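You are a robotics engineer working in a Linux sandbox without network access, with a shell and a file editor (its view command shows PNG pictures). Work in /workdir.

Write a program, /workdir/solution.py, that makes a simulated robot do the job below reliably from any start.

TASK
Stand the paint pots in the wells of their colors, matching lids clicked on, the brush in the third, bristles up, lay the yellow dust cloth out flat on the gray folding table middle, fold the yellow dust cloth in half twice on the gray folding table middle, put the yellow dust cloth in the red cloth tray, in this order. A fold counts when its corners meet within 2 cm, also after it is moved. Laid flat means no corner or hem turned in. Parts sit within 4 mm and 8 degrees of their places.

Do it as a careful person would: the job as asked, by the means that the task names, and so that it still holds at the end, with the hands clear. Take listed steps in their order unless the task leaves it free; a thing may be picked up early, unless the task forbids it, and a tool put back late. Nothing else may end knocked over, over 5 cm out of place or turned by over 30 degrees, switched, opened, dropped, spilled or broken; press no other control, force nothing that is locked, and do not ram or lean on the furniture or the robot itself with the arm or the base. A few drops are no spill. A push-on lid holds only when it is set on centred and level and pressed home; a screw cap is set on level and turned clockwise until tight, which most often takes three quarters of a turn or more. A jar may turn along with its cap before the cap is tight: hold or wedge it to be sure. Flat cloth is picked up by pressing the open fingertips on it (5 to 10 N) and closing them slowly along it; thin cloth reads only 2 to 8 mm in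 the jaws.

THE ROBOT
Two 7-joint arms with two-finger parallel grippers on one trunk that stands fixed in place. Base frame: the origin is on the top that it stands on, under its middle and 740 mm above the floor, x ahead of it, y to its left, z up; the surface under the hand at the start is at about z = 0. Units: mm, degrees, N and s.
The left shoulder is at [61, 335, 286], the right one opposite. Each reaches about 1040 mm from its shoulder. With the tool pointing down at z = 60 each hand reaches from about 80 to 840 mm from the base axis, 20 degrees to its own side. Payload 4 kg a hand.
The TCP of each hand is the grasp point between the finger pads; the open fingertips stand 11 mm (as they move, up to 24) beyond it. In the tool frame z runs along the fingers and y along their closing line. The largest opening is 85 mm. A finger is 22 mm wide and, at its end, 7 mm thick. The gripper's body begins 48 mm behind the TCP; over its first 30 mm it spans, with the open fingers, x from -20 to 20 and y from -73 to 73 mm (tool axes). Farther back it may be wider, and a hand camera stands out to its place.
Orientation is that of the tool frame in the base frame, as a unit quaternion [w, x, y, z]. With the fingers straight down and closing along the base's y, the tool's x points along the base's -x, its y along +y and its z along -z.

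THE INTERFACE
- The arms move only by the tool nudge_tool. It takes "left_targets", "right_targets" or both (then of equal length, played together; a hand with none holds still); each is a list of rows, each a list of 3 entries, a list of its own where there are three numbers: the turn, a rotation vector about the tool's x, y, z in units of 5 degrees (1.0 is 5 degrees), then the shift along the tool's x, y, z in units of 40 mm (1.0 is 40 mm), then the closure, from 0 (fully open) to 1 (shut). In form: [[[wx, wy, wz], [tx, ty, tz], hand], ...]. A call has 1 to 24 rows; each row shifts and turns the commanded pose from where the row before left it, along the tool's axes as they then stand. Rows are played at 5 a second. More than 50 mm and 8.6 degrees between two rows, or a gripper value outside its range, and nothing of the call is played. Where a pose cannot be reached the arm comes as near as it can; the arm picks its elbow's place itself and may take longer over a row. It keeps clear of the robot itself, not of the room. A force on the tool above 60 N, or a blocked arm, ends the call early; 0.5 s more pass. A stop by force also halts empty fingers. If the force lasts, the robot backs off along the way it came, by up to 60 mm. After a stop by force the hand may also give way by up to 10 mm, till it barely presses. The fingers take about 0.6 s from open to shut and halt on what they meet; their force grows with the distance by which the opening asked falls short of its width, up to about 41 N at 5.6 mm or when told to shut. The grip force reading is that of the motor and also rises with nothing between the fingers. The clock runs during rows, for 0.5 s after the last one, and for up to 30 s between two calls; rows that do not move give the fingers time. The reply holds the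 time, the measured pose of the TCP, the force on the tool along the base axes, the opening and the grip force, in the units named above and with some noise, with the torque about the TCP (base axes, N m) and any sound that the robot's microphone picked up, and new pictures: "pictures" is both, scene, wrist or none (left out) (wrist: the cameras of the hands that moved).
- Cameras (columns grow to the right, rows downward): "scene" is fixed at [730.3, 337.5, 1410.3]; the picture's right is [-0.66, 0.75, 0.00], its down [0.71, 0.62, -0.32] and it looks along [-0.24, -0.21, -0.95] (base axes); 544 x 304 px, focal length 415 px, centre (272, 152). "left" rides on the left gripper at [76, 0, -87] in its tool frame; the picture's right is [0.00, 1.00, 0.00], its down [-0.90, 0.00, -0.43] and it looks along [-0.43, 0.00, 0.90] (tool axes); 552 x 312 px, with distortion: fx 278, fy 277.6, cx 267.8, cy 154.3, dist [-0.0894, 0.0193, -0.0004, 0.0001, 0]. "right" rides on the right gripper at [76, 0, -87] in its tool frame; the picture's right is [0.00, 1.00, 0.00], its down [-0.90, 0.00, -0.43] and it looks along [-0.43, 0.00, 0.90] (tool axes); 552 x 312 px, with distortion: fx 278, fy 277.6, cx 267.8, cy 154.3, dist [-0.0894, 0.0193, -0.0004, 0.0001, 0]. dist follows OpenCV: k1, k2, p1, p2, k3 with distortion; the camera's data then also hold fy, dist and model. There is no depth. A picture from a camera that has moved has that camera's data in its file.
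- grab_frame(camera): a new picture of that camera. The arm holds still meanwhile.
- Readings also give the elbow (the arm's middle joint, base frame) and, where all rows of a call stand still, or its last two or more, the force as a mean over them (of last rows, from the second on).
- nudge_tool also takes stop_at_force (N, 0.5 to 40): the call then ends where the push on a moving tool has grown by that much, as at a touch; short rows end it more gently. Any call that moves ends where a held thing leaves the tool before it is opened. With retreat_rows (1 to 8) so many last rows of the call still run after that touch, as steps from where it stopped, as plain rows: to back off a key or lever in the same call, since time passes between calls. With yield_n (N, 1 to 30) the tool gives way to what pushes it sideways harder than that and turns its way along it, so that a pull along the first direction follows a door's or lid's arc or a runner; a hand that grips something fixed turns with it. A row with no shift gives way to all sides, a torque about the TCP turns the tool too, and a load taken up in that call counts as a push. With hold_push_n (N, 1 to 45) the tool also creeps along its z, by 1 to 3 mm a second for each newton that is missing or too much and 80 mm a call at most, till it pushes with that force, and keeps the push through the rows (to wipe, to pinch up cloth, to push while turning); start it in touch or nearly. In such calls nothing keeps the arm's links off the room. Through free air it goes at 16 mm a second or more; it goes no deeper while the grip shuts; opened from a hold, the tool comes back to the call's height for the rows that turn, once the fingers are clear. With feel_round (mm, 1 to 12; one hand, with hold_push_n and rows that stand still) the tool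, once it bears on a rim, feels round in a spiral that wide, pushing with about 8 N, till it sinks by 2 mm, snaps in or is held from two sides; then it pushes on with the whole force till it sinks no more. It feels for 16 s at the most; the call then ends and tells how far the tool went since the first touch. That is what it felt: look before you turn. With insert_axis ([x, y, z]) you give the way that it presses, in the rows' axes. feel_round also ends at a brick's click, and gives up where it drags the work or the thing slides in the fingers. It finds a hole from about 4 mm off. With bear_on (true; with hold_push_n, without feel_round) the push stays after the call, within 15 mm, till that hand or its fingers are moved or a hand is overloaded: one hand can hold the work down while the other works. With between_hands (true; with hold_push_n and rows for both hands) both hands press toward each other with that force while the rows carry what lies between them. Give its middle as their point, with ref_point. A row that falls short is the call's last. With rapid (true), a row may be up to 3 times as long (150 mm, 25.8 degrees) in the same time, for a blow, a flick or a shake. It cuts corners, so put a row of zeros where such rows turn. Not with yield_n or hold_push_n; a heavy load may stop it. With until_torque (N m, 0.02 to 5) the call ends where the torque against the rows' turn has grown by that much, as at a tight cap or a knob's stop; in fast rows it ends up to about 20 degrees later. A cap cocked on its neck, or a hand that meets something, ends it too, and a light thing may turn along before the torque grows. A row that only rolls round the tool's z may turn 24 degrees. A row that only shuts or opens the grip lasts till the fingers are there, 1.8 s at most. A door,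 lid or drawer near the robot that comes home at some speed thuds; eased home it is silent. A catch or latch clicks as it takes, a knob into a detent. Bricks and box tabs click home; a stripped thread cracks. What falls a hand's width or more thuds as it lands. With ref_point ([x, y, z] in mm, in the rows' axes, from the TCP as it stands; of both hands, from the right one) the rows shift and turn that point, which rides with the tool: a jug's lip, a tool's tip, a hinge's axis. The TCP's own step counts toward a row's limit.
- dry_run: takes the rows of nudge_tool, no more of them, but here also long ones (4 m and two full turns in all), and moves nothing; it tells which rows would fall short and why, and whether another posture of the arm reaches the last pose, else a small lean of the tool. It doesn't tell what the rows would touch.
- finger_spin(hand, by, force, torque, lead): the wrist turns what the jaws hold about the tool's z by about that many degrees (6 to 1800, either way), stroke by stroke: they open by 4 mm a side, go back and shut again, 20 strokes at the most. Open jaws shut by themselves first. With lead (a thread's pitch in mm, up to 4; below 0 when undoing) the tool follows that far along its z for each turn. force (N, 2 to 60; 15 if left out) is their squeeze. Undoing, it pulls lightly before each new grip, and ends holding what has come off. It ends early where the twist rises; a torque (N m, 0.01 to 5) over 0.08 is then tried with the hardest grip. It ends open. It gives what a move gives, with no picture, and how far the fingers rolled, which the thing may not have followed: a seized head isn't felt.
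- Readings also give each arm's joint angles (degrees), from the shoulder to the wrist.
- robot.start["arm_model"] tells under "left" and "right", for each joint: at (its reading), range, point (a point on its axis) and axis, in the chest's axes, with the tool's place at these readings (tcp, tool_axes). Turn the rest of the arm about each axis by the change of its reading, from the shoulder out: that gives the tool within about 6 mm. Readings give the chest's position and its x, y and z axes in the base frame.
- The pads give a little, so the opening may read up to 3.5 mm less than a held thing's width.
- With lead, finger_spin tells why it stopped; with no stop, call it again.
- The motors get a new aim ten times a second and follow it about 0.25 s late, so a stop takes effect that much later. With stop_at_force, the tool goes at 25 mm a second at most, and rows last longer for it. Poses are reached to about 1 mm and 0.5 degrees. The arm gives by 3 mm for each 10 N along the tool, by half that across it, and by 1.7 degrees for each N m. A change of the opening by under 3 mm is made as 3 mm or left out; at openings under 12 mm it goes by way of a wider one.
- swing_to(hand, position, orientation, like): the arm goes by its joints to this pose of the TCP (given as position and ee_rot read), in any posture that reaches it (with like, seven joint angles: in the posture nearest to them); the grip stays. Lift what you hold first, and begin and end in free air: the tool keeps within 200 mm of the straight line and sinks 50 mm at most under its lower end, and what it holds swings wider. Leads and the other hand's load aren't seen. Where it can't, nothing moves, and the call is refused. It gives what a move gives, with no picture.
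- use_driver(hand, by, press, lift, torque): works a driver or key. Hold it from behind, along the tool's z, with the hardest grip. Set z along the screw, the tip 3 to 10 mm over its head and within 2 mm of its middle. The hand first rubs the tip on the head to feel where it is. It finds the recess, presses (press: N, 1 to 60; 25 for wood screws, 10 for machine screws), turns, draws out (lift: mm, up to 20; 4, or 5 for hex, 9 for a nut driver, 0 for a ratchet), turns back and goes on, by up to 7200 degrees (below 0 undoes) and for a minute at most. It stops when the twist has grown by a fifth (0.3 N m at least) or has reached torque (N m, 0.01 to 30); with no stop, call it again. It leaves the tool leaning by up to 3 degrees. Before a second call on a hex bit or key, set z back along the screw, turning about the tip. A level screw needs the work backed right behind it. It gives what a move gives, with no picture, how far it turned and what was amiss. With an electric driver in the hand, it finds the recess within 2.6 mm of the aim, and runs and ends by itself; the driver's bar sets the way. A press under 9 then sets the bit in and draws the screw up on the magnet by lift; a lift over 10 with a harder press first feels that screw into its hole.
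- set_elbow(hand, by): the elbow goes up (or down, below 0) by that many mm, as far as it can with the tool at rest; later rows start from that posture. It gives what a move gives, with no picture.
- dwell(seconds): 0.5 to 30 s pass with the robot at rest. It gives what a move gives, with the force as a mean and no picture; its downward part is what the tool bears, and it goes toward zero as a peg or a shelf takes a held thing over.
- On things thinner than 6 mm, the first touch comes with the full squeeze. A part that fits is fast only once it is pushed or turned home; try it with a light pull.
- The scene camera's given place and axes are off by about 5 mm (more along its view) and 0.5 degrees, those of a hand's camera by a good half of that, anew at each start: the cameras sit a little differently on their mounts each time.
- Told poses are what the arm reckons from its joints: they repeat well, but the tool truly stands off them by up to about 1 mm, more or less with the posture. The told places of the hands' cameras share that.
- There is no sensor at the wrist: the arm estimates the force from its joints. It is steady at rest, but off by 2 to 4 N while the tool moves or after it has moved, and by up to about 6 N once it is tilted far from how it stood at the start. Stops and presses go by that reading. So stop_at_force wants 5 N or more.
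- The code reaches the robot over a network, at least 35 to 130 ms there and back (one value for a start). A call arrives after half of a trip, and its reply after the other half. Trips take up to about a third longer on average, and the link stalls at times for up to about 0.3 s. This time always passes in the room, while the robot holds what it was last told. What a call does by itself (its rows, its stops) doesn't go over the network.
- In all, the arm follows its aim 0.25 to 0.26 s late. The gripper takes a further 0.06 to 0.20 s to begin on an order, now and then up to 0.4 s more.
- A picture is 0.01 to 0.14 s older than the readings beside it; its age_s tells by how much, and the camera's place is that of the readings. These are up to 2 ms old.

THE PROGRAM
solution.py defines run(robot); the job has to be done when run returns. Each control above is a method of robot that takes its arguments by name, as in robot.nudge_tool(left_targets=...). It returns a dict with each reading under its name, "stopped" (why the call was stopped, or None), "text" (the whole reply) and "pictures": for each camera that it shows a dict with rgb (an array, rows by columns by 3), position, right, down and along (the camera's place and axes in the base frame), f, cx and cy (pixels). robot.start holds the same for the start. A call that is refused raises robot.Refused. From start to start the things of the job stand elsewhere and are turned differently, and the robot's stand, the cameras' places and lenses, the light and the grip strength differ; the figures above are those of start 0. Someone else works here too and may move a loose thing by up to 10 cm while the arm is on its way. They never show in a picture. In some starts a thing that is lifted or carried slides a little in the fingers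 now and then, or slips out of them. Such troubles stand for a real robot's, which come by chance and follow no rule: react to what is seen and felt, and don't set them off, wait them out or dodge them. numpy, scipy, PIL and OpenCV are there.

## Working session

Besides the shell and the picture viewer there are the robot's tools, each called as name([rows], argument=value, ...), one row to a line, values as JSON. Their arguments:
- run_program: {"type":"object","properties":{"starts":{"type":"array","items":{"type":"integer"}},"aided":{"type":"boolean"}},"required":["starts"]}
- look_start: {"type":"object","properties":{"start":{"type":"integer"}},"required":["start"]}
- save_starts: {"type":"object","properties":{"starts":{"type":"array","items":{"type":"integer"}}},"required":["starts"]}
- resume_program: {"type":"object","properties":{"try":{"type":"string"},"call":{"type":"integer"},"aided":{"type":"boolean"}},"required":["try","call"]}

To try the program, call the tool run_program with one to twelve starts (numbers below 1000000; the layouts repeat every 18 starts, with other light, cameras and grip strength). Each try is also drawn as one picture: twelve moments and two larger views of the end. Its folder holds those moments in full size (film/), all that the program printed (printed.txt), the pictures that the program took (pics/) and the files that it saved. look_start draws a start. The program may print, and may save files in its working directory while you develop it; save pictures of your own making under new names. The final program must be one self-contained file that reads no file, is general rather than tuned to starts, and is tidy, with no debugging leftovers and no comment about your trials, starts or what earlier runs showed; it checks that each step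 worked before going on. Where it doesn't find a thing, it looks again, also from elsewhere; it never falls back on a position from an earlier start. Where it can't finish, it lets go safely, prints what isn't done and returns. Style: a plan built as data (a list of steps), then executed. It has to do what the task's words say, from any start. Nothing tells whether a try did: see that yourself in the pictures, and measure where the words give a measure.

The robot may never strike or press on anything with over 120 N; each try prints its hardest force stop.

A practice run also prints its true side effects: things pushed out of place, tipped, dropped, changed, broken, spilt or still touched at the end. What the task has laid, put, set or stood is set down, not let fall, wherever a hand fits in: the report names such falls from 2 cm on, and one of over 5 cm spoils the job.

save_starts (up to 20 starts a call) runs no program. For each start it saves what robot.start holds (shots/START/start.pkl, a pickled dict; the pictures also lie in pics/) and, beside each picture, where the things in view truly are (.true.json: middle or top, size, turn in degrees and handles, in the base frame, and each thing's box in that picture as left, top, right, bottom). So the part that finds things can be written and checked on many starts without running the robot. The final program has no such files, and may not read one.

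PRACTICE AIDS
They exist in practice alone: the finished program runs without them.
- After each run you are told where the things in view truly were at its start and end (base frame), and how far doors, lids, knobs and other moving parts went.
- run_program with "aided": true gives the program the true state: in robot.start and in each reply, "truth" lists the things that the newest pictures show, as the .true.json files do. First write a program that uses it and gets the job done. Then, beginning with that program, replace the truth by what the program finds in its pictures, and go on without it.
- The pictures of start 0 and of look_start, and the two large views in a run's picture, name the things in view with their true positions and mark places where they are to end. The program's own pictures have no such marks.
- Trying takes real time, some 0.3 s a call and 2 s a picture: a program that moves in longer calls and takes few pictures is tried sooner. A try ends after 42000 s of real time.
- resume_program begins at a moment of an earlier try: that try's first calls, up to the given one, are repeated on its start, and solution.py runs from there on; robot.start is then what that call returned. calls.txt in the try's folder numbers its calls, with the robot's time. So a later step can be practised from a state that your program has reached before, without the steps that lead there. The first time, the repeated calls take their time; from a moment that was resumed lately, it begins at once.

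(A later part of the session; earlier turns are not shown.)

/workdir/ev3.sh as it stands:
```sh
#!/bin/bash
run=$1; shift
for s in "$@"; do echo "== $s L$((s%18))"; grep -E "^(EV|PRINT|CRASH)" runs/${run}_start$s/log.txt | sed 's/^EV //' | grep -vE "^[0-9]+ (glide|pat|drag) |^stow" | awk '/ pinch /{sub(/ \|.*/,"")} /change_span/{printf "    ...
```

```bash
cd /workdir && ./ev3.sh 028 97 98 99 100 101 103
```

```text
== 97 L7
183 see [229,134,213,102] w17.8 c16.1| n35 t 69
216 pinch [2.8 2.5] rl o40 2@32 3@35 s173 $12 at [250 120] c-45
   157 -16263 see [295,169,327,241] w8.8 c14.9| n39 t 26
282 pinch [2.5 2.5] rl o40 3@37 0@34 s304 $16 at [250 120] c45
   327 23324 see [325,271,338,268] w3.3 c13.4| n44 t 12
343 pinch [1.9 2.5] lr o40 0@32 1@15 s243 $17 at [270  60] c90
   253 10379 see [286,271,288,274] w4.9 c8.4| n48 t 16
398 pinch [2.5 2.8] rl o40 2@31 3@34 s243 $9 at [230 120] c-45
   252 9433 see [330,277,330,270] w2.6 c4.0| n53 t 6
433 smooth_corners
454 pinch F1 [3.1 2.8] rl o46  s243 $5 at [280 150] c-15
454 wings [[[151,153],[147,149]],[[144,145],[143,145]]]| n55 t 40
   243 0477 see [275,169,278,169] w1.2 c4.4| n57 t 13 03:6 12:4
516 see [275,166,277,166] w0.8 c1.8| n58 t 8 03:6 12:5
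541 pinch F2 [4.7 5.3] rl o85  s134 $3 at [240  90] c45
541 wings [[[104,105],[91,91]],[[100,102],[101,101]]]| n60 t 55 03:4 12:3
   134 0568 see [170,145,169,144] w1.1 c5.4| n62 t 19 SPREAD 10 T[0, 1] OB,IT,OT-IB [[8,-6],[2,-2],[6,-5]]
left the tool drag<g<slide_to_edge
596 see [172,145,167,144] w1.2 c5.2| n64 t 18 SPREAD 9 T[0, 1]
left the tool drag<g<slide_to_edge
614 see [170,144,168,144] w1.2 c5.6| n66 t 18 SPREAD 12 T[0, 1]
635 gapes False 0.063| n70 t 266 SPREAD 13 T[0, 1]
648 see [166,138,171,141] w2.6 c5.9| n73 t 23 SPREAD 10 T[0, 1]
648 ALL DONE| n73 t 23 SPREAD 10 T[0, 1]
655 see [166,136,170,141] w2.5 c7.3| n75 t 23 SPREAD 10 T[0, 1]
673 pinch [1.9] r o36 1@84 s0 $0 at [280 150] c90
704 see [245,200,271,119] w20.6 c17.4| n78 t 47
729 pinch [2.5 2.8] rl o40 3@33 0@49 s191 $10 at [250 120] c-45
   216 25775 see [276,272,336,46] w52.6 c26.8| n83 t 36 01:96
792 pinch [2.5 2.5] lr o40 2@33 3@34 s243 $13 at [270  60] c-90
   251 8832 see [334,273,319,270] w5.4 c9.1| n87 t 13
841 smooth_corners
847 see [333,273,322,270] w3.4 c6.7| n89 t 11
873 pinch [2.8 2.5] rl o40 2@33 3@34 s243 $10 at [230 120] c-45
   259 16918 see [335,278,332,268] w2.4 c2.9| n94 t 7
918 smooth_corners
939 pinch F1 [2.8 2.8] rl o46  s243 $5 at [280 150] c-15
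939 wings [[[150,152],[146,147]],[[146,149],[140,142]]]| n96 t 41
   243 0960 see [277,171,276,167] w1.7 c3.7| n98 t 15 03:8 12:3
999 see [277,169,275,165] w1.9 c3.2| n99 t 8 03:8 12:3
1027 pinch F2 [4.3 4.7] rl o85  s135 $3 at [240  90] c45
1027 wings [[[102,104],[100,100]],[[100,101],[99,101]]]| n101 t 56 03:8 12:3
   135 01052 see [166,143,170,143] w0.9 c2.6| n104 t 19 SPREAD 18 T[0, 1] OB,IT,OT-IB [[13,-3],[-5,-1],[-3,1]]
left the tool drag<g<slide_to_edge
1082 see [168,142,169,145] w1.6 c2.9| n106 t 18 SPREAD 17 T[0, 1]
left the tool drag<g<slide_to_edge
1098 see [167,142,169,145] w1.3 c5.1| n107 t 18 SPREAD 18 T[0, 1]
1127 gapes False 0.081| n111 t 265 SPREAD 22 T[0, 1]
1140 see [167,140,170,145] w1.2 c5.6| n114 t 20 SPREAD 12 T[0, 1]
1140 ALL DONE| n114 t 20 SPREAD 12 T[0, 1]
PRINT all done
== 98 L8
159 see [253,141,243,201] w73.2 c123.2| n33 t 62
177 pinch [2.5 3.1] rl o40 2@35 3@34 s243 $9 at [230 102] c-45
   201 -42214 see [333,205,325,249] w7.6 c9.9| n37 t 32
240 pinch [2.5 2.5] lr o40 0@33 1@33 s243 $13 at [250  72] c90
   243 0271 see [277,270,304,274] w6.0 c7.1| n42 t 32
289 pinch [2.5 2.5] rl o40 2@34 3@34 s243 $9 at [230 102] c-45
   260 17329 see [334,276,333,273] w2.7 c6.0| n47 t 6
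341 smooth_corners
354 see [334,276,333,274] w3.1 c3.7| n49 t 6
376 pinch F1 [2.8 2.8] rl o46  s245 $5 at [240  72] c-15
376 wings [[[146,147],[144,145]],[[143,144],[144,145]]]| n51 t 41
   245 0394 see [279,167,277,167] w2.1 c3.3| n53 t 10 03:3 12:3
433 see [279,166,277,166] w0.7 c2.4| n54 t 6 03:3 12:3
458 pinch F2 [4.3 3.7] rl o85  s114 $3 at [220  42] c45
458 wings [[[97,99],[100,102]],[[96,97],[98,99]]]| n56 t 57 03:6 12:3
   114 0485 see [169,138,166,143] w1.2 c5.1| n59 t 28 SPREAD 16 T[0, 1] OB,IT,OT-IB [[13,-5],[-2,-8],[-2,-5]]
left the tool drag<g<slide_to_edge
513 see [172,140,166,143] w1.4 c3.5| n61 t 19 SPREAD 16 T[0, 1]
left the tool drag<g<slide_to_edge
530 see [170,140,167,143] w2.3 c3.5| n62 t 19 SPREAD 17 T[0, 1]
548 gapes False 0.074| n66 t 262 SPREAD 20 T[0, 1]
560 see [163,144,171,143] w1.6 c3.7| n69 t 21 SPREAD 11 T[0, 1]
560 ALL DONE| n69 t 21 SPREAD 11 T[0, 1]
568 see [165,141,168,142] w1.9 c4.8| n71 t 21 SPREAD 11 T[0, 1]
585 pinch [1.9] l o36 0@84 s0 $1 at [280 102] c60
608 see [299,196,302,217] w56.6 c66.1| n74 t 40
624 pinch [6.8 1.9] lr o40 1@35 2@37 s228 $8 at [250  42] c90
   226 -2664 see [304,266,269,256] w21.3 c21.2| n79 t 33
697 pinch [6.5 2.5] lr o40 1@38 2@66 s191 $7 at [250 102] c75
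   211 20742 see [313,265,282,269] w11.9 c13.3| n83 t 33
760 pinch [2.5 2.8] rl o40 3@34 0@35 s286 $21 at [270 102] c-30
   278 -8795 see [298,276,316,253] w3.2 c13.0| n89 t 25
812 pinch [2.5 2.5] lr o40 2@33 3@36 s225 $11 at [270  72] c-90
   234 9849 see [324,271,330,272] w5.9 c5.8| n94 t 9
849 smooth_corners
870 pinch F1 [3.1 2.8] rl o46  s241 $5 at [240  72] c-15
870 wings [[[147,151],[145,147]],[[142,143],[144,149]]]| n96 t 40
   241 0890 see [273,170,277,169] w1.5 c2.4| n98 t 14 03:3 12:6
930 see [273,168,277,167] w1.6 c2.1| n99 t 9 03:4 12:5
954 pinch F2 [4.3 4. ] rl o85  s115 $3 at [220  42] c45
954 wings [[[100,101],[101,102]],[[97,98],[100,101]]]| n101 t 57 03:4 12:4
   115 0984 see [168,141,169,143] w0.9 c4.8| n104 t 19 SPREAD 13 T[0, 1] OB,IT,OT-IB [[11,-6],[-1,-6],[-2,-5]]
left the tool drag<g<slide_to_edge
1012 see [170,143,168,143] w1.0 c5.3| n106 t 18 SPREAD 13 T[0, 1]
left the tool drag<g<slide_to_edge
1028 see [164,142,167,144] w1.6 c5.0| n107 t 18 SPREAD 16 T[0, 1]
1047 gapes False 0.068| n111 t 264 SPREAD 19 T[0, 1]
1059 see [170,140,171,144] w1.3 c3.6| n114 t 22 SPREAD 14 T[0, 1]
1059 ALL DONE| n114 t 22 SPREAD 14 T[0, 1]
PRINT all done
== 99 L9
PRINT green lid: the green lid slipped from the fingers
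179 see [178,158,252,182] w61.1 c67.8| n37 t 67 12:93
202 pinch [2.7 2.7] rl o40 2@34 3@33 s243 $17 at [230  80] c-45
   247 4250 see [303,259,331,274] w3.5 c14.4| n42 t 17
269 pinch [0.  2.7] rl o40 2@45 3@36 s238 $11 at [230  80] c-45
274 put_back
286 see [326,265,308,272] w4.4 c6.4| n46 t 16
303 pinch [2.3 2.3] rl o40 2@34 3@35 s243 $12 at [230  80] c-45
   260 17342 see [332,277,332,267] w2.3 c5.1| n51 t 7
342 smooth_corners
367 pinch F1 [2.3 2.7] rl o46  s242 $5 at [230  80] c-15
367 wings [[[144,144],[142,145]],[[145,145],[144,146]]]| n53 t 42
   242 0386 see [278,172,273,168] w2.1 c5.5| n55 t 12 03:2 12:6
425 see [277,167,273,165] w2.1 c4.9| n56 t 6 03:2 12:7
454 pinch F2 [4.9 3.4] rl o85  s134 $2 at [210 -10] c60
454 wings [[[99,101],[nan,nan]],[[99,100],[99,99]]]| n58 t 58 03:2 12:7
   134 0479 see [171,143,168,142] w1.5 c5.8| n61 t 23 SPREAD 11 T[0, 1] OB,IT,OT-IB [[8,-4],[-1,-9],[8,-7]]
508 see [176,143,164,143] w2.1 c7.1| n64 t 21 SPREAD 11 T[0, 1]
527 see [176,142,165,143] w2.9 c7.0| n66 t 21 SPREAD 12 T[0, 1]
546 gapes False 0.073| n70 t 251 SPREAD 12 T[0, 1]
558 see [162,143,175,136] w2.8 c5.2| n73 t 33 SPREAD 10 T[0, 1]
558 ALL DONE| n73 t 33 SPREAD 10 T[0, 1]
564 see [166,142,173,132] w3.6 c7.0| n75 t 33 SPREAD 10 T[0, 1]
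578 pinch [1.9] r o36 1@80 s0 $0 at [240  50] c105
608 see [281,166,305,95] w17.3 c22.3| n78 t 37 01:40 23:64
624 pinch [2.3 1.1] rl o40 3@33 0@66 s304 $14 at [250  20] c0
630 put_back
639 see [273,169,322,94] w14.9 c24.0| n81 t 32 01:44 23:69
659 pinch [4.6 4.9] lr o40 1@33 2@64 s191 $8 at [230  50] c105
   195 4696 see [269,150,291,192] w24.7 c24.0| n86 t 40 23:77
717 pinch [2.7 5.3] rl o40 0@33 1@41 s191 $11 at [250 -10] c60
   175 -16751 see [255,153,320,239] w32.2 c39.0| n90 t 47
778 pinch [2.7 2.7] rl o40 3@32 0@35 s304 $13 at [250  20] c0
   324 20826 see [322,271,336,269] w4.9 c5.2| n95 t 14
826 smooth_corners
850 pinch F1 [2.7 2.7] rl o46  s240 $5 at [230  20] c-30
850 wings [[[142,143],[147,150]],[[147,151],[145,150]]]| n97 t 41
   240 0868 see [277,168,275,167] w2.1 c3.9| n99 t 14 03:5 12:12
906 see [277,165,276,166] w1.6 c4.1| n100 t 11 03:4 12:12
938 pinch F2 [5.7 3.4] rl o85  s133 $3 at [210 -10] c60
938 wings [[[101,101],[96,98]],[[101,101],[99,101]]]| n102 t 59 03:4 12:16
   133 0965 see [169,139,172,147] w2.6 c8.9| n104 t 27 SPREAD 24 T[0, 1] OB,IT,OT-IB [[9,-5],[-2,3],[15,-2]]
left the tool drag<g<slide_to_edge
994 see [157,131,163,140] w3.8 c5.8| n106 t 29 SPREAD 20 T[0, 1]
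PRINT put the cloth in the tray: the fingers missed the folded cloth
1022 see [158,127,161,140] w2.2 c6.1| n110 t 29 SPREAD 19 T[0, 1]
1033 pinch [1.9] l o36 1@85 s0 $1 at [260  50] c60
1060 see [341,174,254,173] w59.3 c54.8| n113 t 40 23:74
1077 pinch [2.7 2.7] rl o40 0@35 1@35 s243 $15 at [250 -40] c60
   235 -8left the tool set_down<lay<spread
1119 see [261,273,279,264] w11.4 c14.3| n117 t 29
1135 pinch [2.3 2.7] rl o40 3@34 0@38 s243 $13 at [230  80] c-45
   267 241179 see [309,275,311,233] w26.3 c25.7| n122 t 25
1194 pinch [2.3 2.3] rl o40 3@32 0@120 s191 $9 at [250  50] c-75
CAP
== 100 L10
168 see [285,163,241,203] w75.1 c118.4| n33 t 70
186 pinch [2.3 2.3] rl o40 2@31 3@33 s243 $5 at [252  68] c-60
   251 8239 see [333,277,331,267] w2.4 c4.2| n38 t 7
239 smooth_corners
258 pinch F1 [2.9 2.9] rl o46  s242 $4 at [272  68] c-15
258 wings [[[143,144],[142,145]],[[144,144],[141,144]]]| n40 t 41
   242 0279 see [274,170,276,169] w1.9 c3.9| n42 t 13 03:3 12:4
318 see [274,167,276,165] w1.6 c3.1| n43 t 6 03:3 12:4
343 pinch F2 [3.9 3.6] rl o85  s114 $3 at [272  68] c60
343 wings [[[100,101],[98,99]],[[96,97],[98,99]]]| n45 t 56 03:3 12:5
348 put_back
360 see [265,165,269,165] w5.8 c2.2| n46 t 18 03:4 12:6
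382 pinch F2 [12.5  3.6] rl o85  s113 $3 at [272  68] c60
382 wings [[[99,100],[nan,nan]],[[97,97],[97,98]]]| n48 t 65 03:2 12:9
389 put_back
401 see [232,164,258,167] w7.5 c5.7| n49 t 36 03:4 12:9
PRINT fold the cloth in half again: both layers of the cloth could not be taken
411 see [231,164,257,166] w8.7 c5.5| n51 t 36 03:4 12:9
426 pinch [2.3 2.3] lr o36 0@42 1@36 s235 $9 at [232  68] c105
   247 12473 see [330,268,332,276] w2.6 c3.6| n56 t 7
473 smooth_corners
497 pinch F1 [2.9 2.9] lr o46  s242 $5 at [272  68] c30
497 wings [[[141,142],[145,146]],[[143,143],[141,143]]]| n58 t 41
   242 0518 see [278,170,275,166] w3.6 c3.9| n60 t 13 03:9 12:5
564 see [279,166,275,164] w2.4 c2.1| n61 t 8 03:10 12:5
588 pinch F2 [3.9 3.9] rl o85  s113 $3 at [272  68] c60
588 wings [[[99,101],[96,97]],[[95,95],[101,103]]]| n63 t 57 03:18 12:3
595 put_back
607 see [254,163,254,165] w6.5 c2.1| n64 t 30 03:17 12:3
630 pinch F2 [4.4 3.9] rl o85  s112 $3 at [272  68] c60
630 wings [[[nan,nan],[nan,nan]],[[93,94],[nan,nan]]]| n66 t 75 03:19 12:3
   112 0655 see [171,132,160,146] w3.0 c11.3| n68 t 34 SPREAD 24 T[2, 3] OB,IT,OT-IB [[7,-6],[-1,1],[22,-8]]
PRINT fold the cloth in half again: the second fold is not true
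665 see [172,130,157,146] w2.3 c10.5| n70 t 34 SPREAD 24 T[2, 3] OB,IT,OT-IB [[7,-6],[-1,1],[22,-8]]
678 pinch [2.3] r o36 3@83 s0 $0 at [280  98] c105
706 see [409,162,208,173] w17.8 c24.5| n73 t 42
725 pinch [3.6 2.1] rl o40 1@45 2@74 s304 $9 at [292  68] c30
   308 4767 see [148,223,275,179] w42.1 c29.3| n77 t 59
784 pinch [2.3 2.1] lr o40 3@35 2@96 s191 $5 at [312  98] c90
   195 4829 see [265,218,268,207] w55.3 c42.0| n81 t 42
846 pinch [2.3 2.9] rl o40 2@35 3@32 s243 $5 at [272  98] c-45
   227 -16881 see [336,254,324,274] w2.1 c4.2| n86 t 20
900 pinch [2.3 2.3] lr o40 0@36 1@36 s243 $10 at [252  68] c90
   253 10935 see [334,269,329,276] w2.8 c5.2| n91 t 13
935 smooth_corners
955 pinch F1 [2.9 2.9] lr o46  s243 $4 at [252  98] c15
955 wings [[[142,144],[145,146]],[[143,143],[144,153]]]| n93 t 42
   243 0977 see [277,169,278,168] w0.9 c4.1| n95 t 15 03:11 12:5
1018 see [278,170,278,164] w0.9 c4.0| n96 t 15 03:11 12:4
PRINT press the crease: the first fold is not true
1028 see [278,169,278,164] w0.9 c3.8| n98 t 15 03:11 12:4
1044 pinch [2.3 2.3] lr o36 1@35 0@32 s235 $11 at [292  68] c-105
   259 241084 see [333,274,332,274] w2.1 c3.2| n103 t 7
1084 smooth_corners
1112 pinch F1 [2.9 2.3] rl o46  s244 $5 at [272  98] c-75
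1112 wings [[[144,145],[142,144]],[[145,147],[142,142]]]| n105 t 40
   244 01137 see [278,167,276,170] w2.2 c3.3| n108 t 8 03:2 12:2
1180 see [277,167,277,167] w1.8 c2.9| n110 t 7 03:2 12:2
CAP
== 101 L11
169 see [237,171,172,172] w43.4 c30.4| n34 t 61
184 pinch [1.6 2.3] rl o40 2@34 3@34 s243 $12 at [270 182] c-30
   239 -4229 see [333,274,331,268] w1.5 c4.2| n39 t 7
229 smooth_corners
248 pinch F1 [2.8 2.8] rl o46  s241 $4 at [270 122] c-15
248 wings [[[151,154],[147,151]],[[143,144],[145,146]]]| n41 t 42
   241 0268 see [278,172,274,166] w1.4 c5.6| n43 t 12 03:4 12:8
305 see [278,167,274,165] w1.2 c5.6| n44 t 8 03:4 12:8
327 pinch F2 [4.8 3.7] rl o85  s134 $3 at [270 122] c45
327 wings [[[103,103],[102,103]],[[97,98],[98,98]]]| n46 t 57 03:3 12:5
   134 0351 see [167,137,171,139] w1.4 c8.3| n49 t 24 SPREAD 13 T[0, 1] OB,IT,OT-IB [[6,-5],[-5,-4],[-4,-1]]
left the tool drag<g<slide_to_edge
377 see [169,131,169,144] w1.4 c4.0| n51 t 26 SPREAD 14 T[0, 1]
392 see [166,131,171,144] w1.3 c4.3| n52 t 26 SPREAD 16 T[0, 1]
411 gapes False 0.069| n56 t 252 SPREAD 16 T[0, 1]
428 see [172,142,167,134] w2.9 c9.3| n59 t 33 SPREAD 15 T[0, 1]
428 ALL DONE| n59 t 33 SPREAD 15 T[0, 1]
435 see [169,142,169,133] w2.7 c9.3| n61 t 33 SPREAD 15 T[0, 1]
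452 pinch [8.7] r o36 3@84 s0 $0 at [260 152] c-90
left the tool hang<glide<g
484 see [165,136,169,136] w3.4 c10.6| n65 t 33 SPREAD 19 T[0, 1]
507 pinch [7.1 1.2] lr o40 3@132 1@75 s243 $11 at [290 152] c-105
512 put_back
522 see [169,129,165,134] w2.5 c10.3| n68 t 33 SPREAD 31 T[0, 1]
563 pinch [7.6 6.4] rl o40 0@109 1@107 s225 $17 at [210  92] c-45
   209 -16610 see [217,146,279,166] w19.5 c25.5| n72 t 33 03:21 12:52
638 pinch [2.8 3.2] lr o40 2@101 3@35 s191 $18 at [290 152] c60
   166 -25697 see [245,133,222,124] w22.8 c29.8| n77 t 44 03:56 12:37
726 pinch [0.  4.8] rl o40 3@103 0@70 s191 $23 at [330 212] c30
731 put_back
741 see [234,138,231,128] w20.6 c28.9| n80 t 39 03:55 12:46
769 pinch [2.3 3.7] lr o40 0@109 3@46 s191 $10 at [290 122] c75
   191 0820 see [216,187,241,120] w22.5 c35.4| n84 t 54 12:47
848 pinch [2.8 2.8] rl o40 2@104 0@16 s243 $12 at [250 152] c-30
   243 0884 see [247,179,270,137] w13.1 c11.4| n88 t 37 12:52
908 pinch [2.3 2.1] lr o40 2@32 1@119 s243 $19 at [250  32] c-90
   187 -56943 see [263,190,256,208] w11.0 c15.2| n92 t 44 12:89
962 pinch [2.3 2.8] lr o40 3@58 2@32 s191 $12 at [310 122] c75
   204 131003 see [329,253,329,275] w5.7 c8.0| n97 t 37
1022 pinch [2.8 2.8] lr o40 2@35 1@32 s304 $23 at [290 212] c150
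   313 91057 see [337,266,331,272] w2.6 c7.6| n101 t 13
1057 smooth_corners
1084 pinch F1 [2.8 2.3] rl o46  s239 $22 at [250 122] c60
1084 wings [[[142,154],[146,152]],[[144,146],[146,149]]]| n103 t 40
   239 01105 see [277,173,271,166] w3.9 c7.3| n105 t 19 03:12 12:4
1152 see [276,172,275,169] w2.3 c4.6| n106 t 15 03:12 12:3
1171 pinch F2 [4.8 6. ] rl o85  s138 $14 at [250 152] c-15
1171 wings [[[102,103],[104,105]],[[100,105],[99,99]]]| n108 t 58 03:14 12:2
   138 01193 see [173,146,170,140] w1.1 c3.7| n111 t 21 SPREAD 17 T[0, 1] OB,IT,OT-IB [[13,-8],[-2,-5],[3,-6]]
CAP
== 103 L13
PRINT green pot: the green pot slipped from the fingers
183 see [213,184,210,146] w25.2 c30.8| n38 t 53
198 pinch [2.1 4.4] rl o40 3@34 0@44 s243 $8 at [310  48] c30
left the tool hang<glide<g
   263 20240 see [207,146,197,176] w31.2 c30.4| n42 t 49 03:62
265 pinch [4.8 2.8] lr o40 0@52 1@24 s191 $7 at [250  48] c75
   193 2314 see [209,141,320,134] w29.4 c46.3| n47 t 41 23:76
330 pinch [2.1 2.3] lr o40 0@41 1@33 s243 $5 at [290  48] c90
   263 20378 see [282,242,315,212] w36.0 c39.3| n51 t 40
396 pinch [2.8 2.3] lr o40 0@36 1@60 s191 $4 at [290  48] c75
   211 20439 see [224,225,336,272] w25.8 c32.7| n55 t 42
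456 pinch [2.3 2.3] rl o40 3@31 0@34 s304 $6 at [310  48] c-45
   316 12497 see [323,273,339,267] w2.6 c3.6| n61 t 12
515 pinch [2.3 2.8] lr o40 2@32 3@33 s243 $8 at [270  18] c-90
   259 16552 see [325,277,335,270] w3.1 c3.8| n66 t 9
570 pinch [2.3 2.3] lr o40 0@35 1@35 s243 $4 at [270  48] c90
   255 12605 see [332,275,336,276] w1.3 c1.7| n71 t 7
605 smooth_corners
624 pinch F1 [2.3 2.8] lr o46  s245 $3 at [270  18] c30
624 wings [[[144,144],[136,138]],[[146,148],[146,147]]]| n73 t 40
   245 0645 see [287,171,279,166] w1.0 c5.4| n75 t 14 03:13 12:8
PRINT fold the cloth in half: the first fold is not true
653 see [286,170,278,166] w0.9 c4.6| n77 t 14 03:13 12:8
672 pinch [2.3 2.3] lr o36 1@34 0@31 s235 $6 at [270  48] c-90
   259 24left the tool set_down<lay<unfold
715 see [331,276,335,274] w2.9 c2.9| n82 t 8
715 smooth_corners
739 pinch F1 [2.8 2.8] rl o46  s245 $4 at [250  18] c-15
739 wings [[[142,143],[137,139]],[[148,149],[148,149]]]| n84 t 41
   245 0757 see [278,165,276,168] w2.9 c3.2| n86 t 15 03:3 12:3
795 see [278,166,278,167] w2.7 c3.2| n87 t 10 03:2 12:3
816 pinch F2 [3.9 6.4] rl o85  s114 $2 at [270  18] c60
816 wings [[[97,99],[95,96]],[[98,98],[99,101]]]| n89 t 58 03:3 12:3
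822 put_back
833 see [254,164,266,164] w4.7 c2.5| n90 t 27 03:2 12:3
854 pinch F2 [8.1 3.2] rl o85  s112 $3 at [270  18] c60
854 wings [[[93,93],[nan,nan]],[[97,98],[nan,nan]]]| n92 t 62 03:3 12:3
   112 0879 see [176,139,164,151] w1.3 c10.0| n95 t 24 SPREAD 22 T[0, 1] OB,IT,OT-IB [[19,-11],[14,-1],[20,1]]
PRINT fold the cloth in half again: the second fold is not true
888 see [177,138,163,150] w1.4 c11.4| n97 t 24 SPREAD 22 T[0, 1] OB,IT,OT-IB [[19,-11],[14,-1],[20,1]]
904 pinch [2.1] r o36 1@86 s0 $0 at [240  78] c150
933 see [304,83,244,143] w18.2 c24.5| n100 t 41 01:12
948 pinch [2.1 2.1] rl o40 3@29 1@79 s191 $7 at [270  48] c-45
   183 -8984 see [205,265,248,239] w20.5 c28.1| n104 t 44
1000 pinch [2.3 2.8] lr o40 2@33 3@34 s243 $5 at [270  18] c-90
   252 91036 see [334,276,334,271] w2.4 c2.5| n109 t 8
1036 smooth_corners
1060 pinch F1 [2.8 2.3] rl o46  s244 $4 at [250  18] c-15
1060 wings [[[141,142],[140,143]],[[152,154],[149,149]]]| n111 t 40
   244 01079 see [278,170,276,170] w1.5 c4.0| n113 t 18 03:3 12:6
1118 see [278,168,276,166] w1.4 c3.5| n114 t 10 03:2 12:6
1145 pinch F2 [4.4 3.2] rl o85  s115 $2 at [270  18] c60
1145 wings [[[99,101],[95,96]],[[100,100],[96,98]]]| n116 t 58 03:2 12:5
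   115 01173 see [173,131,163,148] w1.9 c6.5| n119 t 30 SPREAD 17 T[0, 1] OB,IT,OT-IB [[8,-1],[-7,8],[-2,7]]
left the tool drag<g<slide_to_edge
CAP
```

```bash
cd /workdir && ./ev3.sh 028 104 105 106 107 108 109
```

```text
== 104 L14
168 see [175,187,250,99] w31.6 c39.8| n35 t 71
183 pinch [2.4 4.8] rl o40 3@33 0@49 s191 $12 at [230  70] c-45
   211 20229 see [228,171,229,140] w45.7 c19.6| n40 t 45
247 pinch [2.4 1.6] lr o40 2@35 3@35 s243 $9 at [230 100] c105
   235 -8292 see [326,271,319,267] w7.5 c8.6| n45 t 13
310 pinch [2.4 2.8] rl o40 0@33 1@31 s243 $9 at [230 100] c-45
   256 13347 see [333,275,330,271] w2.5 c3.8| n50 t 7
347 smooth_corners
368 pinch F1 [2.8 2.8] rl o46  s243 $4 at [262  70] c-15
368 wings [[[141,142],[134,138]],[[143,145],[143,145]]]| n52 t 42
   243 0387 see [280,169,275,168] w1.3 c5.7| n54 t 17 03:7 12:4
427 see [278,166,276,165] w1.4 c3.2| n55 t 10 03:7 12:5
455 pinch F2 [3.6 2.8] rl o85  s134 $2 at [222  70] c45
455 wings [[[101,104],[97,98]],[[109,111],[99,101]]]| n57 t 57 03:8 12:2
462 put_back
474 see [247,164,273,165] w8.2 c4.5| n58 t 30 03:8 12:2
500 pinch F2 [4.4 3.6] rl o85  s132 $2 at [222  70] c45
500 wings [[[nan,nan],[nan,nan]],[[96,98],[nan,nan]]]| n60 t 70 03:13 12:3
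   132 0524 see [173,129,172,158] w7.1 c19.5| n62 t 30 SPREAD 42 T[2, 3] OB,IT,OT-IB [[10,-3],[-24,21],[-3,13]]
PRINT fold the cloth in half again: the second fold is not true
533 see [173,125,170,158] w7.6 c20.8| n64 t 30 SPREAD 42 T[2, 3] OB,IT,OT-IB [[10,-3],[-24,21],[-3,13]]
552 pinch [2.  1.6] lr o40 2@120 3@52 s191 $10 at [270  70] c75
   119 -72598 see [299,282,293,166] w9.5 c14.1| n68 t 29
617 pinch [2.  2.4] rl o40 0@75 1@31 s191 $8 at [230  70] c-45
   197 6654 see [333,276,332,267] w8.3 c2.8| n73 t 9
654 smooth_corners
674 pinch [2.8 2.8] rl o40 0@33 1@33 s243 $9 at [230 100] c-45
   263 20713 see [330,275,333,270] w2.9 c3.3| n77 t 7
713 smooth_corners
738 pinch F1 [2.8 2.8] rl o46  s243 $4 at [262  70] c-15
738 wings [[[141,142],[133,138]],[[143,145],[143,144]]]| n79 t 42
   243 0759 see [276,168,277,171] w2.5 c3.5| n81 t 16 03:9 12:6
798 see [275,168,278,166] w1.8 c3.1| n82 t 10 03:8 12:6
822 pinch F2 [4.8 3.6] rl o85  s135 $2 at [222  70] c45
822 wings [[[99,100],[91,91]],[[98,98],[97,100]]]| n84 t 59 03:21 12:6
   135 0847 see [164,141,172,161] w2.6 c7.4| n86 t 23 SPREAD 35 T[2, 3] OB,IT,OT-IB [[10,-4],[-17,7],[16,-5]]
PRINT fold the cloth in half again: the second fold is not true
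857 see [167,138,168,161] w1.4 c9.3| n88 t 23 SPREAD 35 T[2, 3] OB,IT,OT-IB [[10,-4],[-17,7],[16,-5]]
870 pinch [2.] r o36 3@89 s0 $1 at [240 100] c90
899 see [354,113,291,198] w53.7 c75.0| n91 t 40 01:65
920 pinch [2.8 1.6] rl o40 0@32 0@104 s191 $8 at [230  70] c-45
   204 13973 see [281,252,124,202] w13.7 c23.8| n96 t 42 03:93 12:93
990 pinch [2.4 4.8] lr o40 0@36 1@45 s243 $12 at [230  70] c90
   167 -761031 see [253,196,253,194] w11.3 c14.3| n100 t 37
1050 pinch [2.8 2.8] rl o40 1@31 0@38 s236 $8 at [230 100] c-45
   258 221091 see [314,272,326,273] w6.7 c7.6| n105 t 17
1101 smooth_corners
1105 see [312,273,327,273] w5.9 c7.0| n106 t 17
1120 pinch [2.4 2.4] rl o40 1@25 0@33 s243 $7 at [230 100] c-45
   258 151159 see [314,274,327,272] w6.2 c7.0| n111 t 16
1168 smooth_corners
1174 see [313,273,328,272] w5.2 c5.8| n113 t 16
1192 pinch [2.8 2.4] rl o40 1@23 0@33 s243 $7 at [230 100] c-45
   257 14CAP
== 105 L15
PRINT cream pot: the cream pot slipped from the fingers
210 see [227,149,234,110] w54.0 c28.4| n41 t 73
230 pinch [2.3 2.7] rl o40 2@33 3@33 s243 $14 at [210 120] c-45
   235 -8274 see [294,256,278,217] w19.5 c16.1| n46 t 38
295 pinch [2.3 2.3] rl o40 2@33 3@35 s243 $13 at [210 120] c-45
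   254 11338 see [335,276,333,272] w2.0 c3.3| n51 t 6
338 smooth_corners
359 pinch F1 [2.3 2.3] rl o46  s244 $8 at [280 180] c-15
359 wings [[[138,139],[140,141]],[[143,143],[145,146]]]| n53 t 40
   244 0384 see [282,171,277,170] w1.9 c8.9| n55 t 17 03:5 12:10
425 see [282,173,277,167] w1.5 c8.6| n56 t 14 03:5 12:10
PRINT press the crease: the first fold is not true
433 see [281,173,277,166] w1.7 c8.1| n58 t 14 03:5 12:10
449 pinch [2.] r o36 1@137 s0 $1 at [240 150] c90
498 see [308,145,302,154] w44.1 c36.3| n61 t 41 01:73
520 pinch [2.7 2.7] rl o40 3@38 0@47 s297 $20 at [250 150] c-30
   297 0580 see [315,234,290,264] w14.7 c23.3| n66 t 30
597 pinch [2.7 2. ] rl o40 0@33 1@39 s191 $27 at [270 120] c30
   212 21645 see [331,271,327,276] w5.1 c20.0| n71 t 13
658 smooth_corners
676 see [331,271,327,276] w8.1 c20.5| n74 t 9
712 pinch [2.7 2.7] rl o40 3@34 0@35 s304 $16 at [250 150] c-30
   320 16754 see [331,272,338,272] w1.7 c12.0| n80 t 16
754 smooth_corners
787 pinch [2.3 2.7] lr o40 0@34 1@21 s225 $19 at [210  90] c90
   235 10PRINT lay the cloth out flat: the way is barred: stopped in row 4 (left hand): the arm was blocked (arm near the other arm); the commanded po
829 see [318,277,330,270] w4.7 c8.7| n86 t 14
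842 smooth_corners
853 see [329,276,327,270] w5.6 c6.0| n88 t 9
875 pinch [2.3 2.3] rl o40 3@34 0@36 s304 $16 at [250 150] c-30
   323 19914 see [330,266,336,269] w2.9 c3.1| n94 t 10
914 smooth_corners
962 pinch [2.3 2.3] rl o40 3@34 0@34 s304 $19 at [290 210] c-30
   320 161000 see [330,266,336,272] w1.9 c4.7| n98 t 10
1000 smooth_corners
1043 pinch [2.7 2.3] rl o40 2@34 3@35 s243 $11 at [270 180] c-45
   258 151086 see [329,277,335,270] w1.3 c2.9| n103 t 10
1086 smooth_corners
1105 pinch F1 [2.3 2.3] rl o46  s243 $6 at [280 180] c-15
1105 wings [[[142,143],[140,143]],[[145,146],[145,147]]]| n105 t 41
   243 01126 see [280,169,273,171] w0.8 c3.7| n107 t 13 03:6 12:7
1166 see [280,167,273,168] w0.8 c2.5| n108 t 8 03:5 12:7
PRINT press the crease: the first fold is not true
1175 see [280,166,273,167] w1.2 c2.6| n110 t 8 03:5 12:7
1200 pinch [2.] r o36 1@138 s0 $1 at [240 150] c90
CAP
== 106 L16
166 see [244,182,178,146] w78.1 c63.8| n33 t 63 03:58
182 pinch [2.7 2.1] rl o40 2@35 3@21 s243 $10 at [230 132] c-45
   255 12238 see [334,264,291,276] w6.5 c5.3| n38 t 22
262 pinch [2.3 2.3] lr o40 0@33 1@32 s243 $30 at [270 222] c150
   257 14300 see [327,269,317,276] w3.8 c7.4| n43 t 14
335 pinch [2.3 2.3] rl o40 1@34 2@37 s304 $21 at [250 102] c-45
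   325 21377 see [322,276,340,272] w2.5 c6.1| n49 t 15
421 pinch [2.3 2.3] rl o40 0@35 1@36 s243 $11 at [230 132] c-45
   259 16482 see [331,276,337,270] w2.4 c8.1| n53 t 14
494 smooth_corners
505 see [331,277,337,270] w1.8 c3.5| n55 t 10
525 pinch F1 [2.7 2.7] rl o46  s243 $4 at [240  72] c-15
525 wings [[[141,142],[138,140]],[[144,146],[145,149]]]| n57 t 41
   243 0544 see [277,166,275,168] w2.7 c3.0| n59 t 16 03:13 12:5
584 see [277,166,276,167] w1.6 c2.5| n60 t 12 03:13 12:5
608 pinch F2 [4.4 4. ] rl o85  s134 $2 at [220  72] c45
608 wings [[[94,96],[102,103]],[[98,98],[98,102]]]| n62 t 56 03:17 12:5
614 put_back
628 see [266,162,260,167] w2.7 c2.5| n63 t 22 03:18 12:4
654 pinch F2 [4.4 4. ] rl o85  s132 $2 at [220  72] c45
654 wings [[[94,97],[91,92]],[[96,96],[nan,nan]]]| n65 t 59 03:20 12:5
   132 0679 see [167,143,161,145] w4.9 c5.9| n67 t 39 SPREAD 50 T[2, 3] OB,IT,OT-IB [[11,-6],[-1,5],[18,37]]
left the tool drag<g<slide_to_edge
705 see [168,140,161,145] w3.2 c5.5| n69 t 33 SPREAD 41 T[2, 3]
left the tool drag<g<slide_to_edge
721 see [166,140,161,146] w3.2 c5.9| n70 t 33 SPREAD 41 T[2, 3]
741 gapes False 0.079| n74 t 259 12:10 01:9 02:18
763 see [202,111,231,174] w28.5 c32.6| n79 t 59 12:17 01:23 02:32
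PRINT put the cloth in the tray: the cloth does not lie folded in the tray
771 see [201,112,232,172] w28.4 c32.7| n81 t 59 12:17 01:23 02:32
789 pinch [4.  2.1] lr o40 0@99 3@34 s243 $18 at [250  72] c-105
   263 20835 see [122,263,368,128] w21.1 c70.1| n85 t 33 01:11 02:68
855 pinch [3.1 2.1] lr o40 0@23 2@115 s191 $15 at [230  72] c-90
   195 4910 see [203,154,154,118] w17.8 c20.7| n90 t 46 12:45 23:36 13:63
929 pinch [3.1 2.1] rl o40 0@101 3@27 s191 $15 at [230 132] c-45
   144 -47976 see [214,126,159,166] w20.5 c13.6| n94 t 42 12:72
1006 pinch [2.3 2.3] rl o40 3@28 2@31 s191 $14 at [250  42] c60
   203 121054 see [332,269,323,247] w29.4 c36.7| n98 t 32
1087 pinch [2.3 2.1] lr o40 1@34 0@60 s191 $10 at [250  42] c-105
   211 20left the tool set_down<lay<spread
1130 see [319,262,307,265] w13.1 c17.2| n103 t 17
1154 pinch [2.3 2.1] rl o40 3@33 2@35 s243 $29 at [250 102] c30
   259 16left the tool set_down<lay<spread
CAP
== 107 L17
165 see [189,155,250,193] w70.3 c72.6| n33 t 69
189 pinch [8.4 2.4] rl o40 2@33 3@35 s243 $11 at [228 100] c-60
   239 -4237 see [333,270,330,267] w2.1 c5.2| n38 t 7
237 smooth_corners
257 pinch F1 [2.4 2.7] rl o46  s239 $5 at [268  70] c-15
257 wings [[[141,142],[138,141]],[[144,145],[145,145]]]| n40 t 41
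   239 0276 see [276,171,273,167] w2.3 c5.8| n42 t 14 03:2 12:5
314 see [276,167,275,166] w1.9 c4.8| n43 t 6 03:3 12:5
343 pinch F2 [4.3 4.3] rl o85  s115 $2 at [288  40] c60
343 wings [[[99,101],[nan,nan]],[[99,100],[95,96]]]| n45 t 56 03:2 12:3
   115 0370 see [166,135,172,142] w2.5 c7.2| n48 t 27 SPREAD 11 T[0, 1] OB,IT,OT-IB [[7,-3],[-1,0],[4,-1]]
left the tool drag<g<slide_to_edge
399 see [170,139,169,143] w1.9 c9.3| n50 t 26 SPREAD 11 T[0, 1]
left the tool drag<g<slide_to_edge
414 see [169,138,170,143] w2.1 c9.2| n51 t 26 SPREAD 15 T[0, 1]
left the tool drag<g<slide_to_edge
430 see [170,138,169,142] w2.0 c10.0| n53 t 26 SPREAD 16 T[0, 1]
left the tool drag<g<slide_to_edge
448 see [169,138,169,142] w2.0 c9.7| n55 t 26 SPREAD 16 T[0, 1]
468 gapes False 0.063| n59 t 248 SPREAD 9 T[0, 1]
479 see [167,139,172,137] w1.8 c12.3| n62 t 34 SPREAD 9 T[0, 1]
PRINT put the cloth in the tray: the cloth does not lie folded in the tray
486 see [170,138,170,135] w3.5 c12.6| n64 t 34 SPREAD 9 T[0, 1]
502 pinch [1.9] l o36 1@82 s0 $0 at [280 100] c60
526 see [288,192,264,167] w35.5 c42.0| n67 t 44
548 pinch [2.4 2.4] rl o40 3@34 0@56 s191 $6 at [248 100] c-45
   187 -4590 see [251,187,227,231] w37.1 c43.2| n72 t 41 01:95
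607 pinch [1.6 2.4] lr o40 1@56 2@33 s243 $8 at [288  70] c60
   231 -12left the tool set_down<lay<spread
642 see [309,255,246,243] w36.2 c40.7| n76 t 32
655 pinch [2.4 2.4] lr o40 2@36 3@35 s243 $12 at [288  70] c60
   243 0711 see [332,263,328,274] w3.7 c4.1| n81 t 7
711 smooth_corners
733 pinch F1 [2.7 2.7] lr o46  s239 $4 at [268  70] c30
733 wings [[[144,145],[146,150]],[[142,143],[143,145]]]| n83 t 40
   239 0754 see [282,167,272,171] w1.8 c4.7| n85 t 15 03:3 12:11
800 see [282,164,273,166] w1.3 c4.3| n86 t 8 03:3 12:12
PRINT press the crease: the first fold is not true
810 see [281,164,273,165] w1.1 c3.7| n88 t 8 03:3 12:12
829 pinch [4.9 2.4] lr o36 0@33 1@34 s235 $10 at [288  70] c-105
834 put_back
845 see [278,168,272,160] w1.9 c2.6| n91 t 14 03:9 12:14
860 pinch [5.7 2.4] lr o38 0@37 1@23 s235 $10 at [288  70] c-105
866 put_back
876 see [278,165,275,161] w2.6 c3.9| n94 t 18 03:11 12:34
888 pinch [1.9] r o40 3@132 s0 $0 at [280 100] c-120
920 see [328,187,256,168] w41.1 c53.5| n98 t 38 01:72
935 pinch [4.1 2.4] lr o40 0@60 1@119 s213 $7 at [228  70] c-60
   215 2left the tool set_down<lay<spread
975 see [323,249,233,285] w34.6 c46.8| n103 t 21 01:96
993 pinch [2.4 1.6] lr o40 2@35 3@35 s243 $8 at [288  70] c60
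   256 131031 see [330,265,325,274] w3.2 c3.9| n108 t 8
1031 smooth_corners
1052 pinch F1 [2.7 2.7] lr o46  s240 $5 at [268  70] c15
1052 wings [[[140,143],[148,150]],[[124,126],[122,127]]]| n110 t 40
   240 01074 see [272,162,273,168] w3.3 c8.6| n112 t 24 03:5 12:20
1116 see [272,166,277,164] w4.9 c10.5| n113 t 15 03:6 12:20
PRINT press the crease: the first fold is not true
1125 see [271,165,276,164] w4.8 c10.1| n115 t 15 03:6 12:20
1147 pinch [2.4 5.7] lr o36 3@34 1@22 s235 $9 at [288  70] c-105
1152 put_back
1163 see [272,165,275,163] w2.8 c6.5| n118 t 20 03:5 12:18
1179 pinch [2.4 7.3] lr o38 0@32 1@19 s235 $9 at [288  70] c-105
1184 put_back
1194 see [277,165,276,164] w4.0 c8.9| n121 t 18 03:17 12:20
CAP
== 108 L0
151 see [202,184,215,106] w31.2 c29.7| n33 t 61
167 pinch [2.3 2.3] rl o40 2@24 3@35 s243 $8 at [230 100] c-45
   196 -47202 see [309,243,336,280] w10.5 c10.4| n37 t 33
217 pinch [4.9 2.3] rl o40 2@32 3@33 s182 $8 at [230 100] c-45
   206 24260 see [305,219,331,248] w22.8 c21.0| n41 t 29
280 pinch [2.3 2.3] rl o40 0@36 1@70 s191 $20 at [270 100] c15
   192 1314 see [300,231,323,240] w8.0 c17.5| n45 t 38
333 pinch [2.3 2.3] rl o40 3@36 0@35 s304 $16 at [250 100] c-45
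   317 13388 see [329,266,334,266] w4.5 c5.7| n51 t 11
388 smooth_corners
408 pinch F1 [2.9 2.9] lr o46  s236 $15 at [260 100] c-90
408 wings [[[147,154],[136,142]],[[142,145],[148,152]]]| n53 t 41
   236 0435 see [275,168,268,169] w2.0 c3.7| n56 t 17 03:6 12:10
475 see [275,169,272,166] w2.5 c2.4| n57 t 12 03:5 12:11
494 pinch F2 [4.  2.9] lr o85  s135 $3 at [220  70] c15
494 wings [[[98,99],[95,95]],[[106,106],[94,98]]]| n59 t 59 03:2 12:24
500 put_back
512 see [259,165,264,166] w4.0 c3.7| n60 t 20 03:2 12:13
PRINT fold the cloth in half again: both layers of the cloth could not be taken
525 see [265,166,258,165] w4.5 c3.9| n62 t 20 03:2 12:13
548 pinch [2.3 3.2] lr o36 3@35 1@35 s235 $14 at [270  40] c60
   254 19596 see [242,170,290,172] w28.4 c32.5| n67 t 24 12:32
640 pinch [2.3 4.3] lr o40 0@35 2@11 s225 $8 at [250 100] c75
   249 24680 see [240,179,284,198] w57.0 c77.3| n72 t 31 12:86
704 pinch [4.  2.3] rl o40 3@99 0@35 s191 $8 at [230 100] c-45
   183 -8743 see [194,206,313,170] w36.6 c37.7| n76 t 38
768 pinch [5.6 2.3] rl o40 3@51 0@37 s191 $8 at [230 100] c-45
   175 -16808 see [196,238,301,141] w36.4 c43.2| n81 t 27 12:90
836 pinch [2.3 2.3] lr o40 0@39 1@36 s243 $20 at [250  10] c60
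   255 12884 see [331,268,331,276] w2.7 c2.6| n86 t 8
884 smooth_corners
918 pinch [4.3 2.3] lr o40 0@35 1@35 s225 $11 at [230 100] c90
   233 8954 see [328,278,312,263] w12.7 c14.2| n90 t 16
973 pinch [3.6 2.9] lr o40 2@35 3@34 s225 $11 at [230 100] c-60
   233 81031 see [311,265,329,275] w12.7 c15.0| n95 t 12
1076 pinch [2.3 2.3] lr o40 2@33 3@33 s243 $7 at [250 130] c-45
   254 111123 see [318,271,331,274] w2.8 c3.8| n100 t 16
1123 smooth_corners
1148 pinch F1 [2.9 2.3] rl o46  s243 $3 at [240  70] c-15
1148 wings [[[145,146],[143,144]],[[144,145],[144,150]]]| n102 t 41
   243 01186 see [273,168,277,169] w0.9 c3.0| n104 t 12 03:4 12:6
CAP
== 109 L1
PRINT cream lid: the cream lid is not where it was
163 see [223,185,167,173] w62.9 c68.9| n36 t 73
178 pinch [2.4 2.4] rl o40 2@34 3@35 s243 $11 at [230 130] c-45
   251 8230 see [333,277,330,267] w3.0 c3.7| n41 t 7
230 smooth_corners
250 pinch F1 [2.4 2.9] rl o46  s242 $5 at [240  70] c-15
250 wings [[[150,150],[146,149]],[[144,144],[143,145]]]| n43 t 41
   242 0269 see [275,170,276,168] w1.0 c3.7| n45 t 14 03:2 12:6
308 see [276,167,275,166] w1.0 c3.6| n46 t 6 03:2 12:6
336 pinch F2 [3.2 3.5] rl o85  s114 $3 at [220  40] c45
336 wings [[[103,104],[113,117]],[[98,99],[100,105]]]| n48 t 57 03:2 12:19
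342 put_back
355 see [262,161,251,166] w7.6 c5.8| n49 t 28 03:2 12:14
380 pinch F2 [3.5 3.5] rl o85  s111 $3 at [220  40] c45
380 wings [[[95,96],[95,97]],[[nan,nan],[nan,nan]]]| n51 t 66 03:20 12:14
387 put_back
400 see [251,157,223,168] w7.6 c9.7| n52 t 36 03:8 12:13
PRINT fold the cloth in half again: both layers of the cloth could not be taken
408 see [250,157,224,167] w8.1 c10.0| n54 t 36 03:8 12:13
423 pinch [2.4 1.9] lr o36 3@32 1@28 s235 $22 at [250  70] c-105
   255 20466 see [325,272,332,273] w3.9 c5.6| n59 t 8
466 smooth_corners
486 pinch F1 [2.9 2.9] rl o46  s242 $5 at [240  70] c-15
486 wings [[[150,151],[148,149]],[[143,145],[142,144]]]| n61 t 40
   242 0506 see [275,167,275,170] w2.8 c4.2| n63 t 10 03:3 12:7
544 see [275,164,276,167] w3.3 c4.3| n64 t 9 03:3 12:7
572 pinch F2 [4.5 3.5] rl o85  s114 $3 at [220  40] c45
572 wings [[[103,105],[102,109]],[[98,98],[98,99]]]| n66 t 56 03:12 12:8
   114 0598 see [168,142,164,139] w2.5 c3.1| n69 t 22 SPREAD 17 T[2, 3] OB,IT,OT-IB [[8,-4],[-4,-5],[-4,3]]
626 see [170,143,164,141] w2.4 c3.1| n71 t 22 SPREAD 15 T[2, 3]
640 see [168,143,164,140] w2.4 c2.5| n72 t 22 SPREAD 19 T[2, 3]
660 gapes False 0.055| n76 t 259 SPREAD 14 T[2, 3]
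671 see [165,142,170,132] w2.2 c4.3| n79 t 36 SPREAD 10 T[2, 3]
671 ALL DONE| n79 t 36 SPREAD 10 T[2, 3]
676 see [168,141,166,129] w1.8 c4.2| n81 t 36 SPREAD 10 T[2, 3]
691 pinch [8.3] l o36 2@82 s0 $0 at [280 100] c60
714 see [276,265,220,229] w40.5 c51.7| n84 t 47 23:80 02:72
737 pinch [2.4 8. ] rl o40 1@34 2@48 s191 $12 at [230 130] c-45
   191 0778 see [261,224,206,238] w15.9 c14.3| n89 t 43
807 pinch [2.9 2.4] lr o40 0@34 1@35 s225 $17 at [250  70] c-105
   229 4840 see [331,274,325,270] w4.9 c5.4| n93 t 9
840 smooth_corners
865 pinch F1 [2.9 2.4] rl o46  s242 $5 at [240  70] c-15
865 wings [[[149,150],[148,151]],[[146,150],[142,143]]]| n95 t 40
   242 0886 see [276,166,276,168] w1.7 c2.6| n97 t 9 03:4 12:5
924 see [276,167,276,164] w1.3 c2.5| n98 t 9 03:4 12:5
949 pinch F2 [4.8 3.5] rl o85  s113 $3 at [220  40] c45
949 wings [[[101,103],[105,107]],[[96,97],[99,101]]]| n100 t 57 03:3 12:7
   113 0974 see [167,141,169,137] w7.0 c4.6| n103 t 33 SPREAD 20 T[2, 3] OB,IT,OT-IB [[13,-2],[-3,3],[-6,4]]
1002 see [168,143,168,137] w5.6 c6.8| n105 t 32 SPREAD 19 T[2, 3]
1018 see [167,144,166,134] w6.0 c6.7| n107 t 29 SPREAD 20 T[2, 3]
1036 gapes True 0.090| n111 t 254 SPREAD 22 T[2, 3]
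PRINT put the cloth in the tray: a corner of the folded cloth is not in the fingers
1060 see [145,112,152,137] w19.1 c37.0| n113 t 57 SPREAD 36 T[2, 3]
1108 pinch [4. 4.] lr o40 0@7 3@58 s173 $11 at [250  70] c75
PRINT lay the cloth out flat: the way is barred: stopped in row 8 (left hand): the arm was blocked (hand on the other arm); the commanded pose is now 
1144 see [158,120,90,119] w18.9 c33.8| n117 t 63 03:53 12:27 01:24 02:45 13:63
1182 pinch [1.9 4.5] rl o40 0@38 3@59 s191 $17 at [230 130] c-45
   183 -8CAP
```

```bash
cd /workdir && grep -n "TEXT" runs/028_start*/log.txt | grep -v "sound\|Sound\|click" | sed 's/runs.028_start//; s/log.txt://' | cut -c1-230 | awk '{k=$0; sub(/^[0-9]+\/[0-9]+: +/,"",k); gsub(/[-0-9.]+/,"N",k); c[k]++; e[k]=$0} END{for(k in c) print c[k], e[k]}' | sort -rn | head -20; grep -n "blocked" runs/028_start*/log.txt | cut -c1-220
```

```text
74 108/1407:     TEXT ['hardest press of base, trunk or arm so far: 38 N']
24 99/192:     TEXT ['heard: snap']
4 109/1377:     TEXT ['the left upper arm leant on something, up to 6 N']
1 108/1105:     TEXT ['the left upper arm leant on something, up to 52 N', 'hardest press of base, trunk or arm so far: 38 N']
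runs/028_start105/log.txt:907:[809.7] play_out<_outed<set_down rows 4 real 12  stopped in row 4 (left hand): the arm was blocked (arm near the other arm); the commanded pose is now the meas
runs/028_start105/log.txt:910:PRINT lay the cloth out flat: the way is barred: stopped in row 4 (left hand): the arm was blocked (arm near the other arm); the commanded pose is now the measured one
runs/028_start108/log.txt:1103:[938.5] travel<see<g rows 1 real 3  stopped in row 1 (left hand): the arm was blocked; the commanded pose is now the measured one
runs/028_start109/log.txt:1311:[1112.7] play_out<_outed<hang rows 12 real 56  stopped in row 8 (left hand): the arm was blocked (hand on the other arm); the commanded pose is now the measu
runs/028_start109/log.txt:1314:PRINT lay the cloth out flat: the way is barred: stopped in row 8 (left hand): the arm was blocked (hand on the other arm); the commanded pose is now the measured one
```

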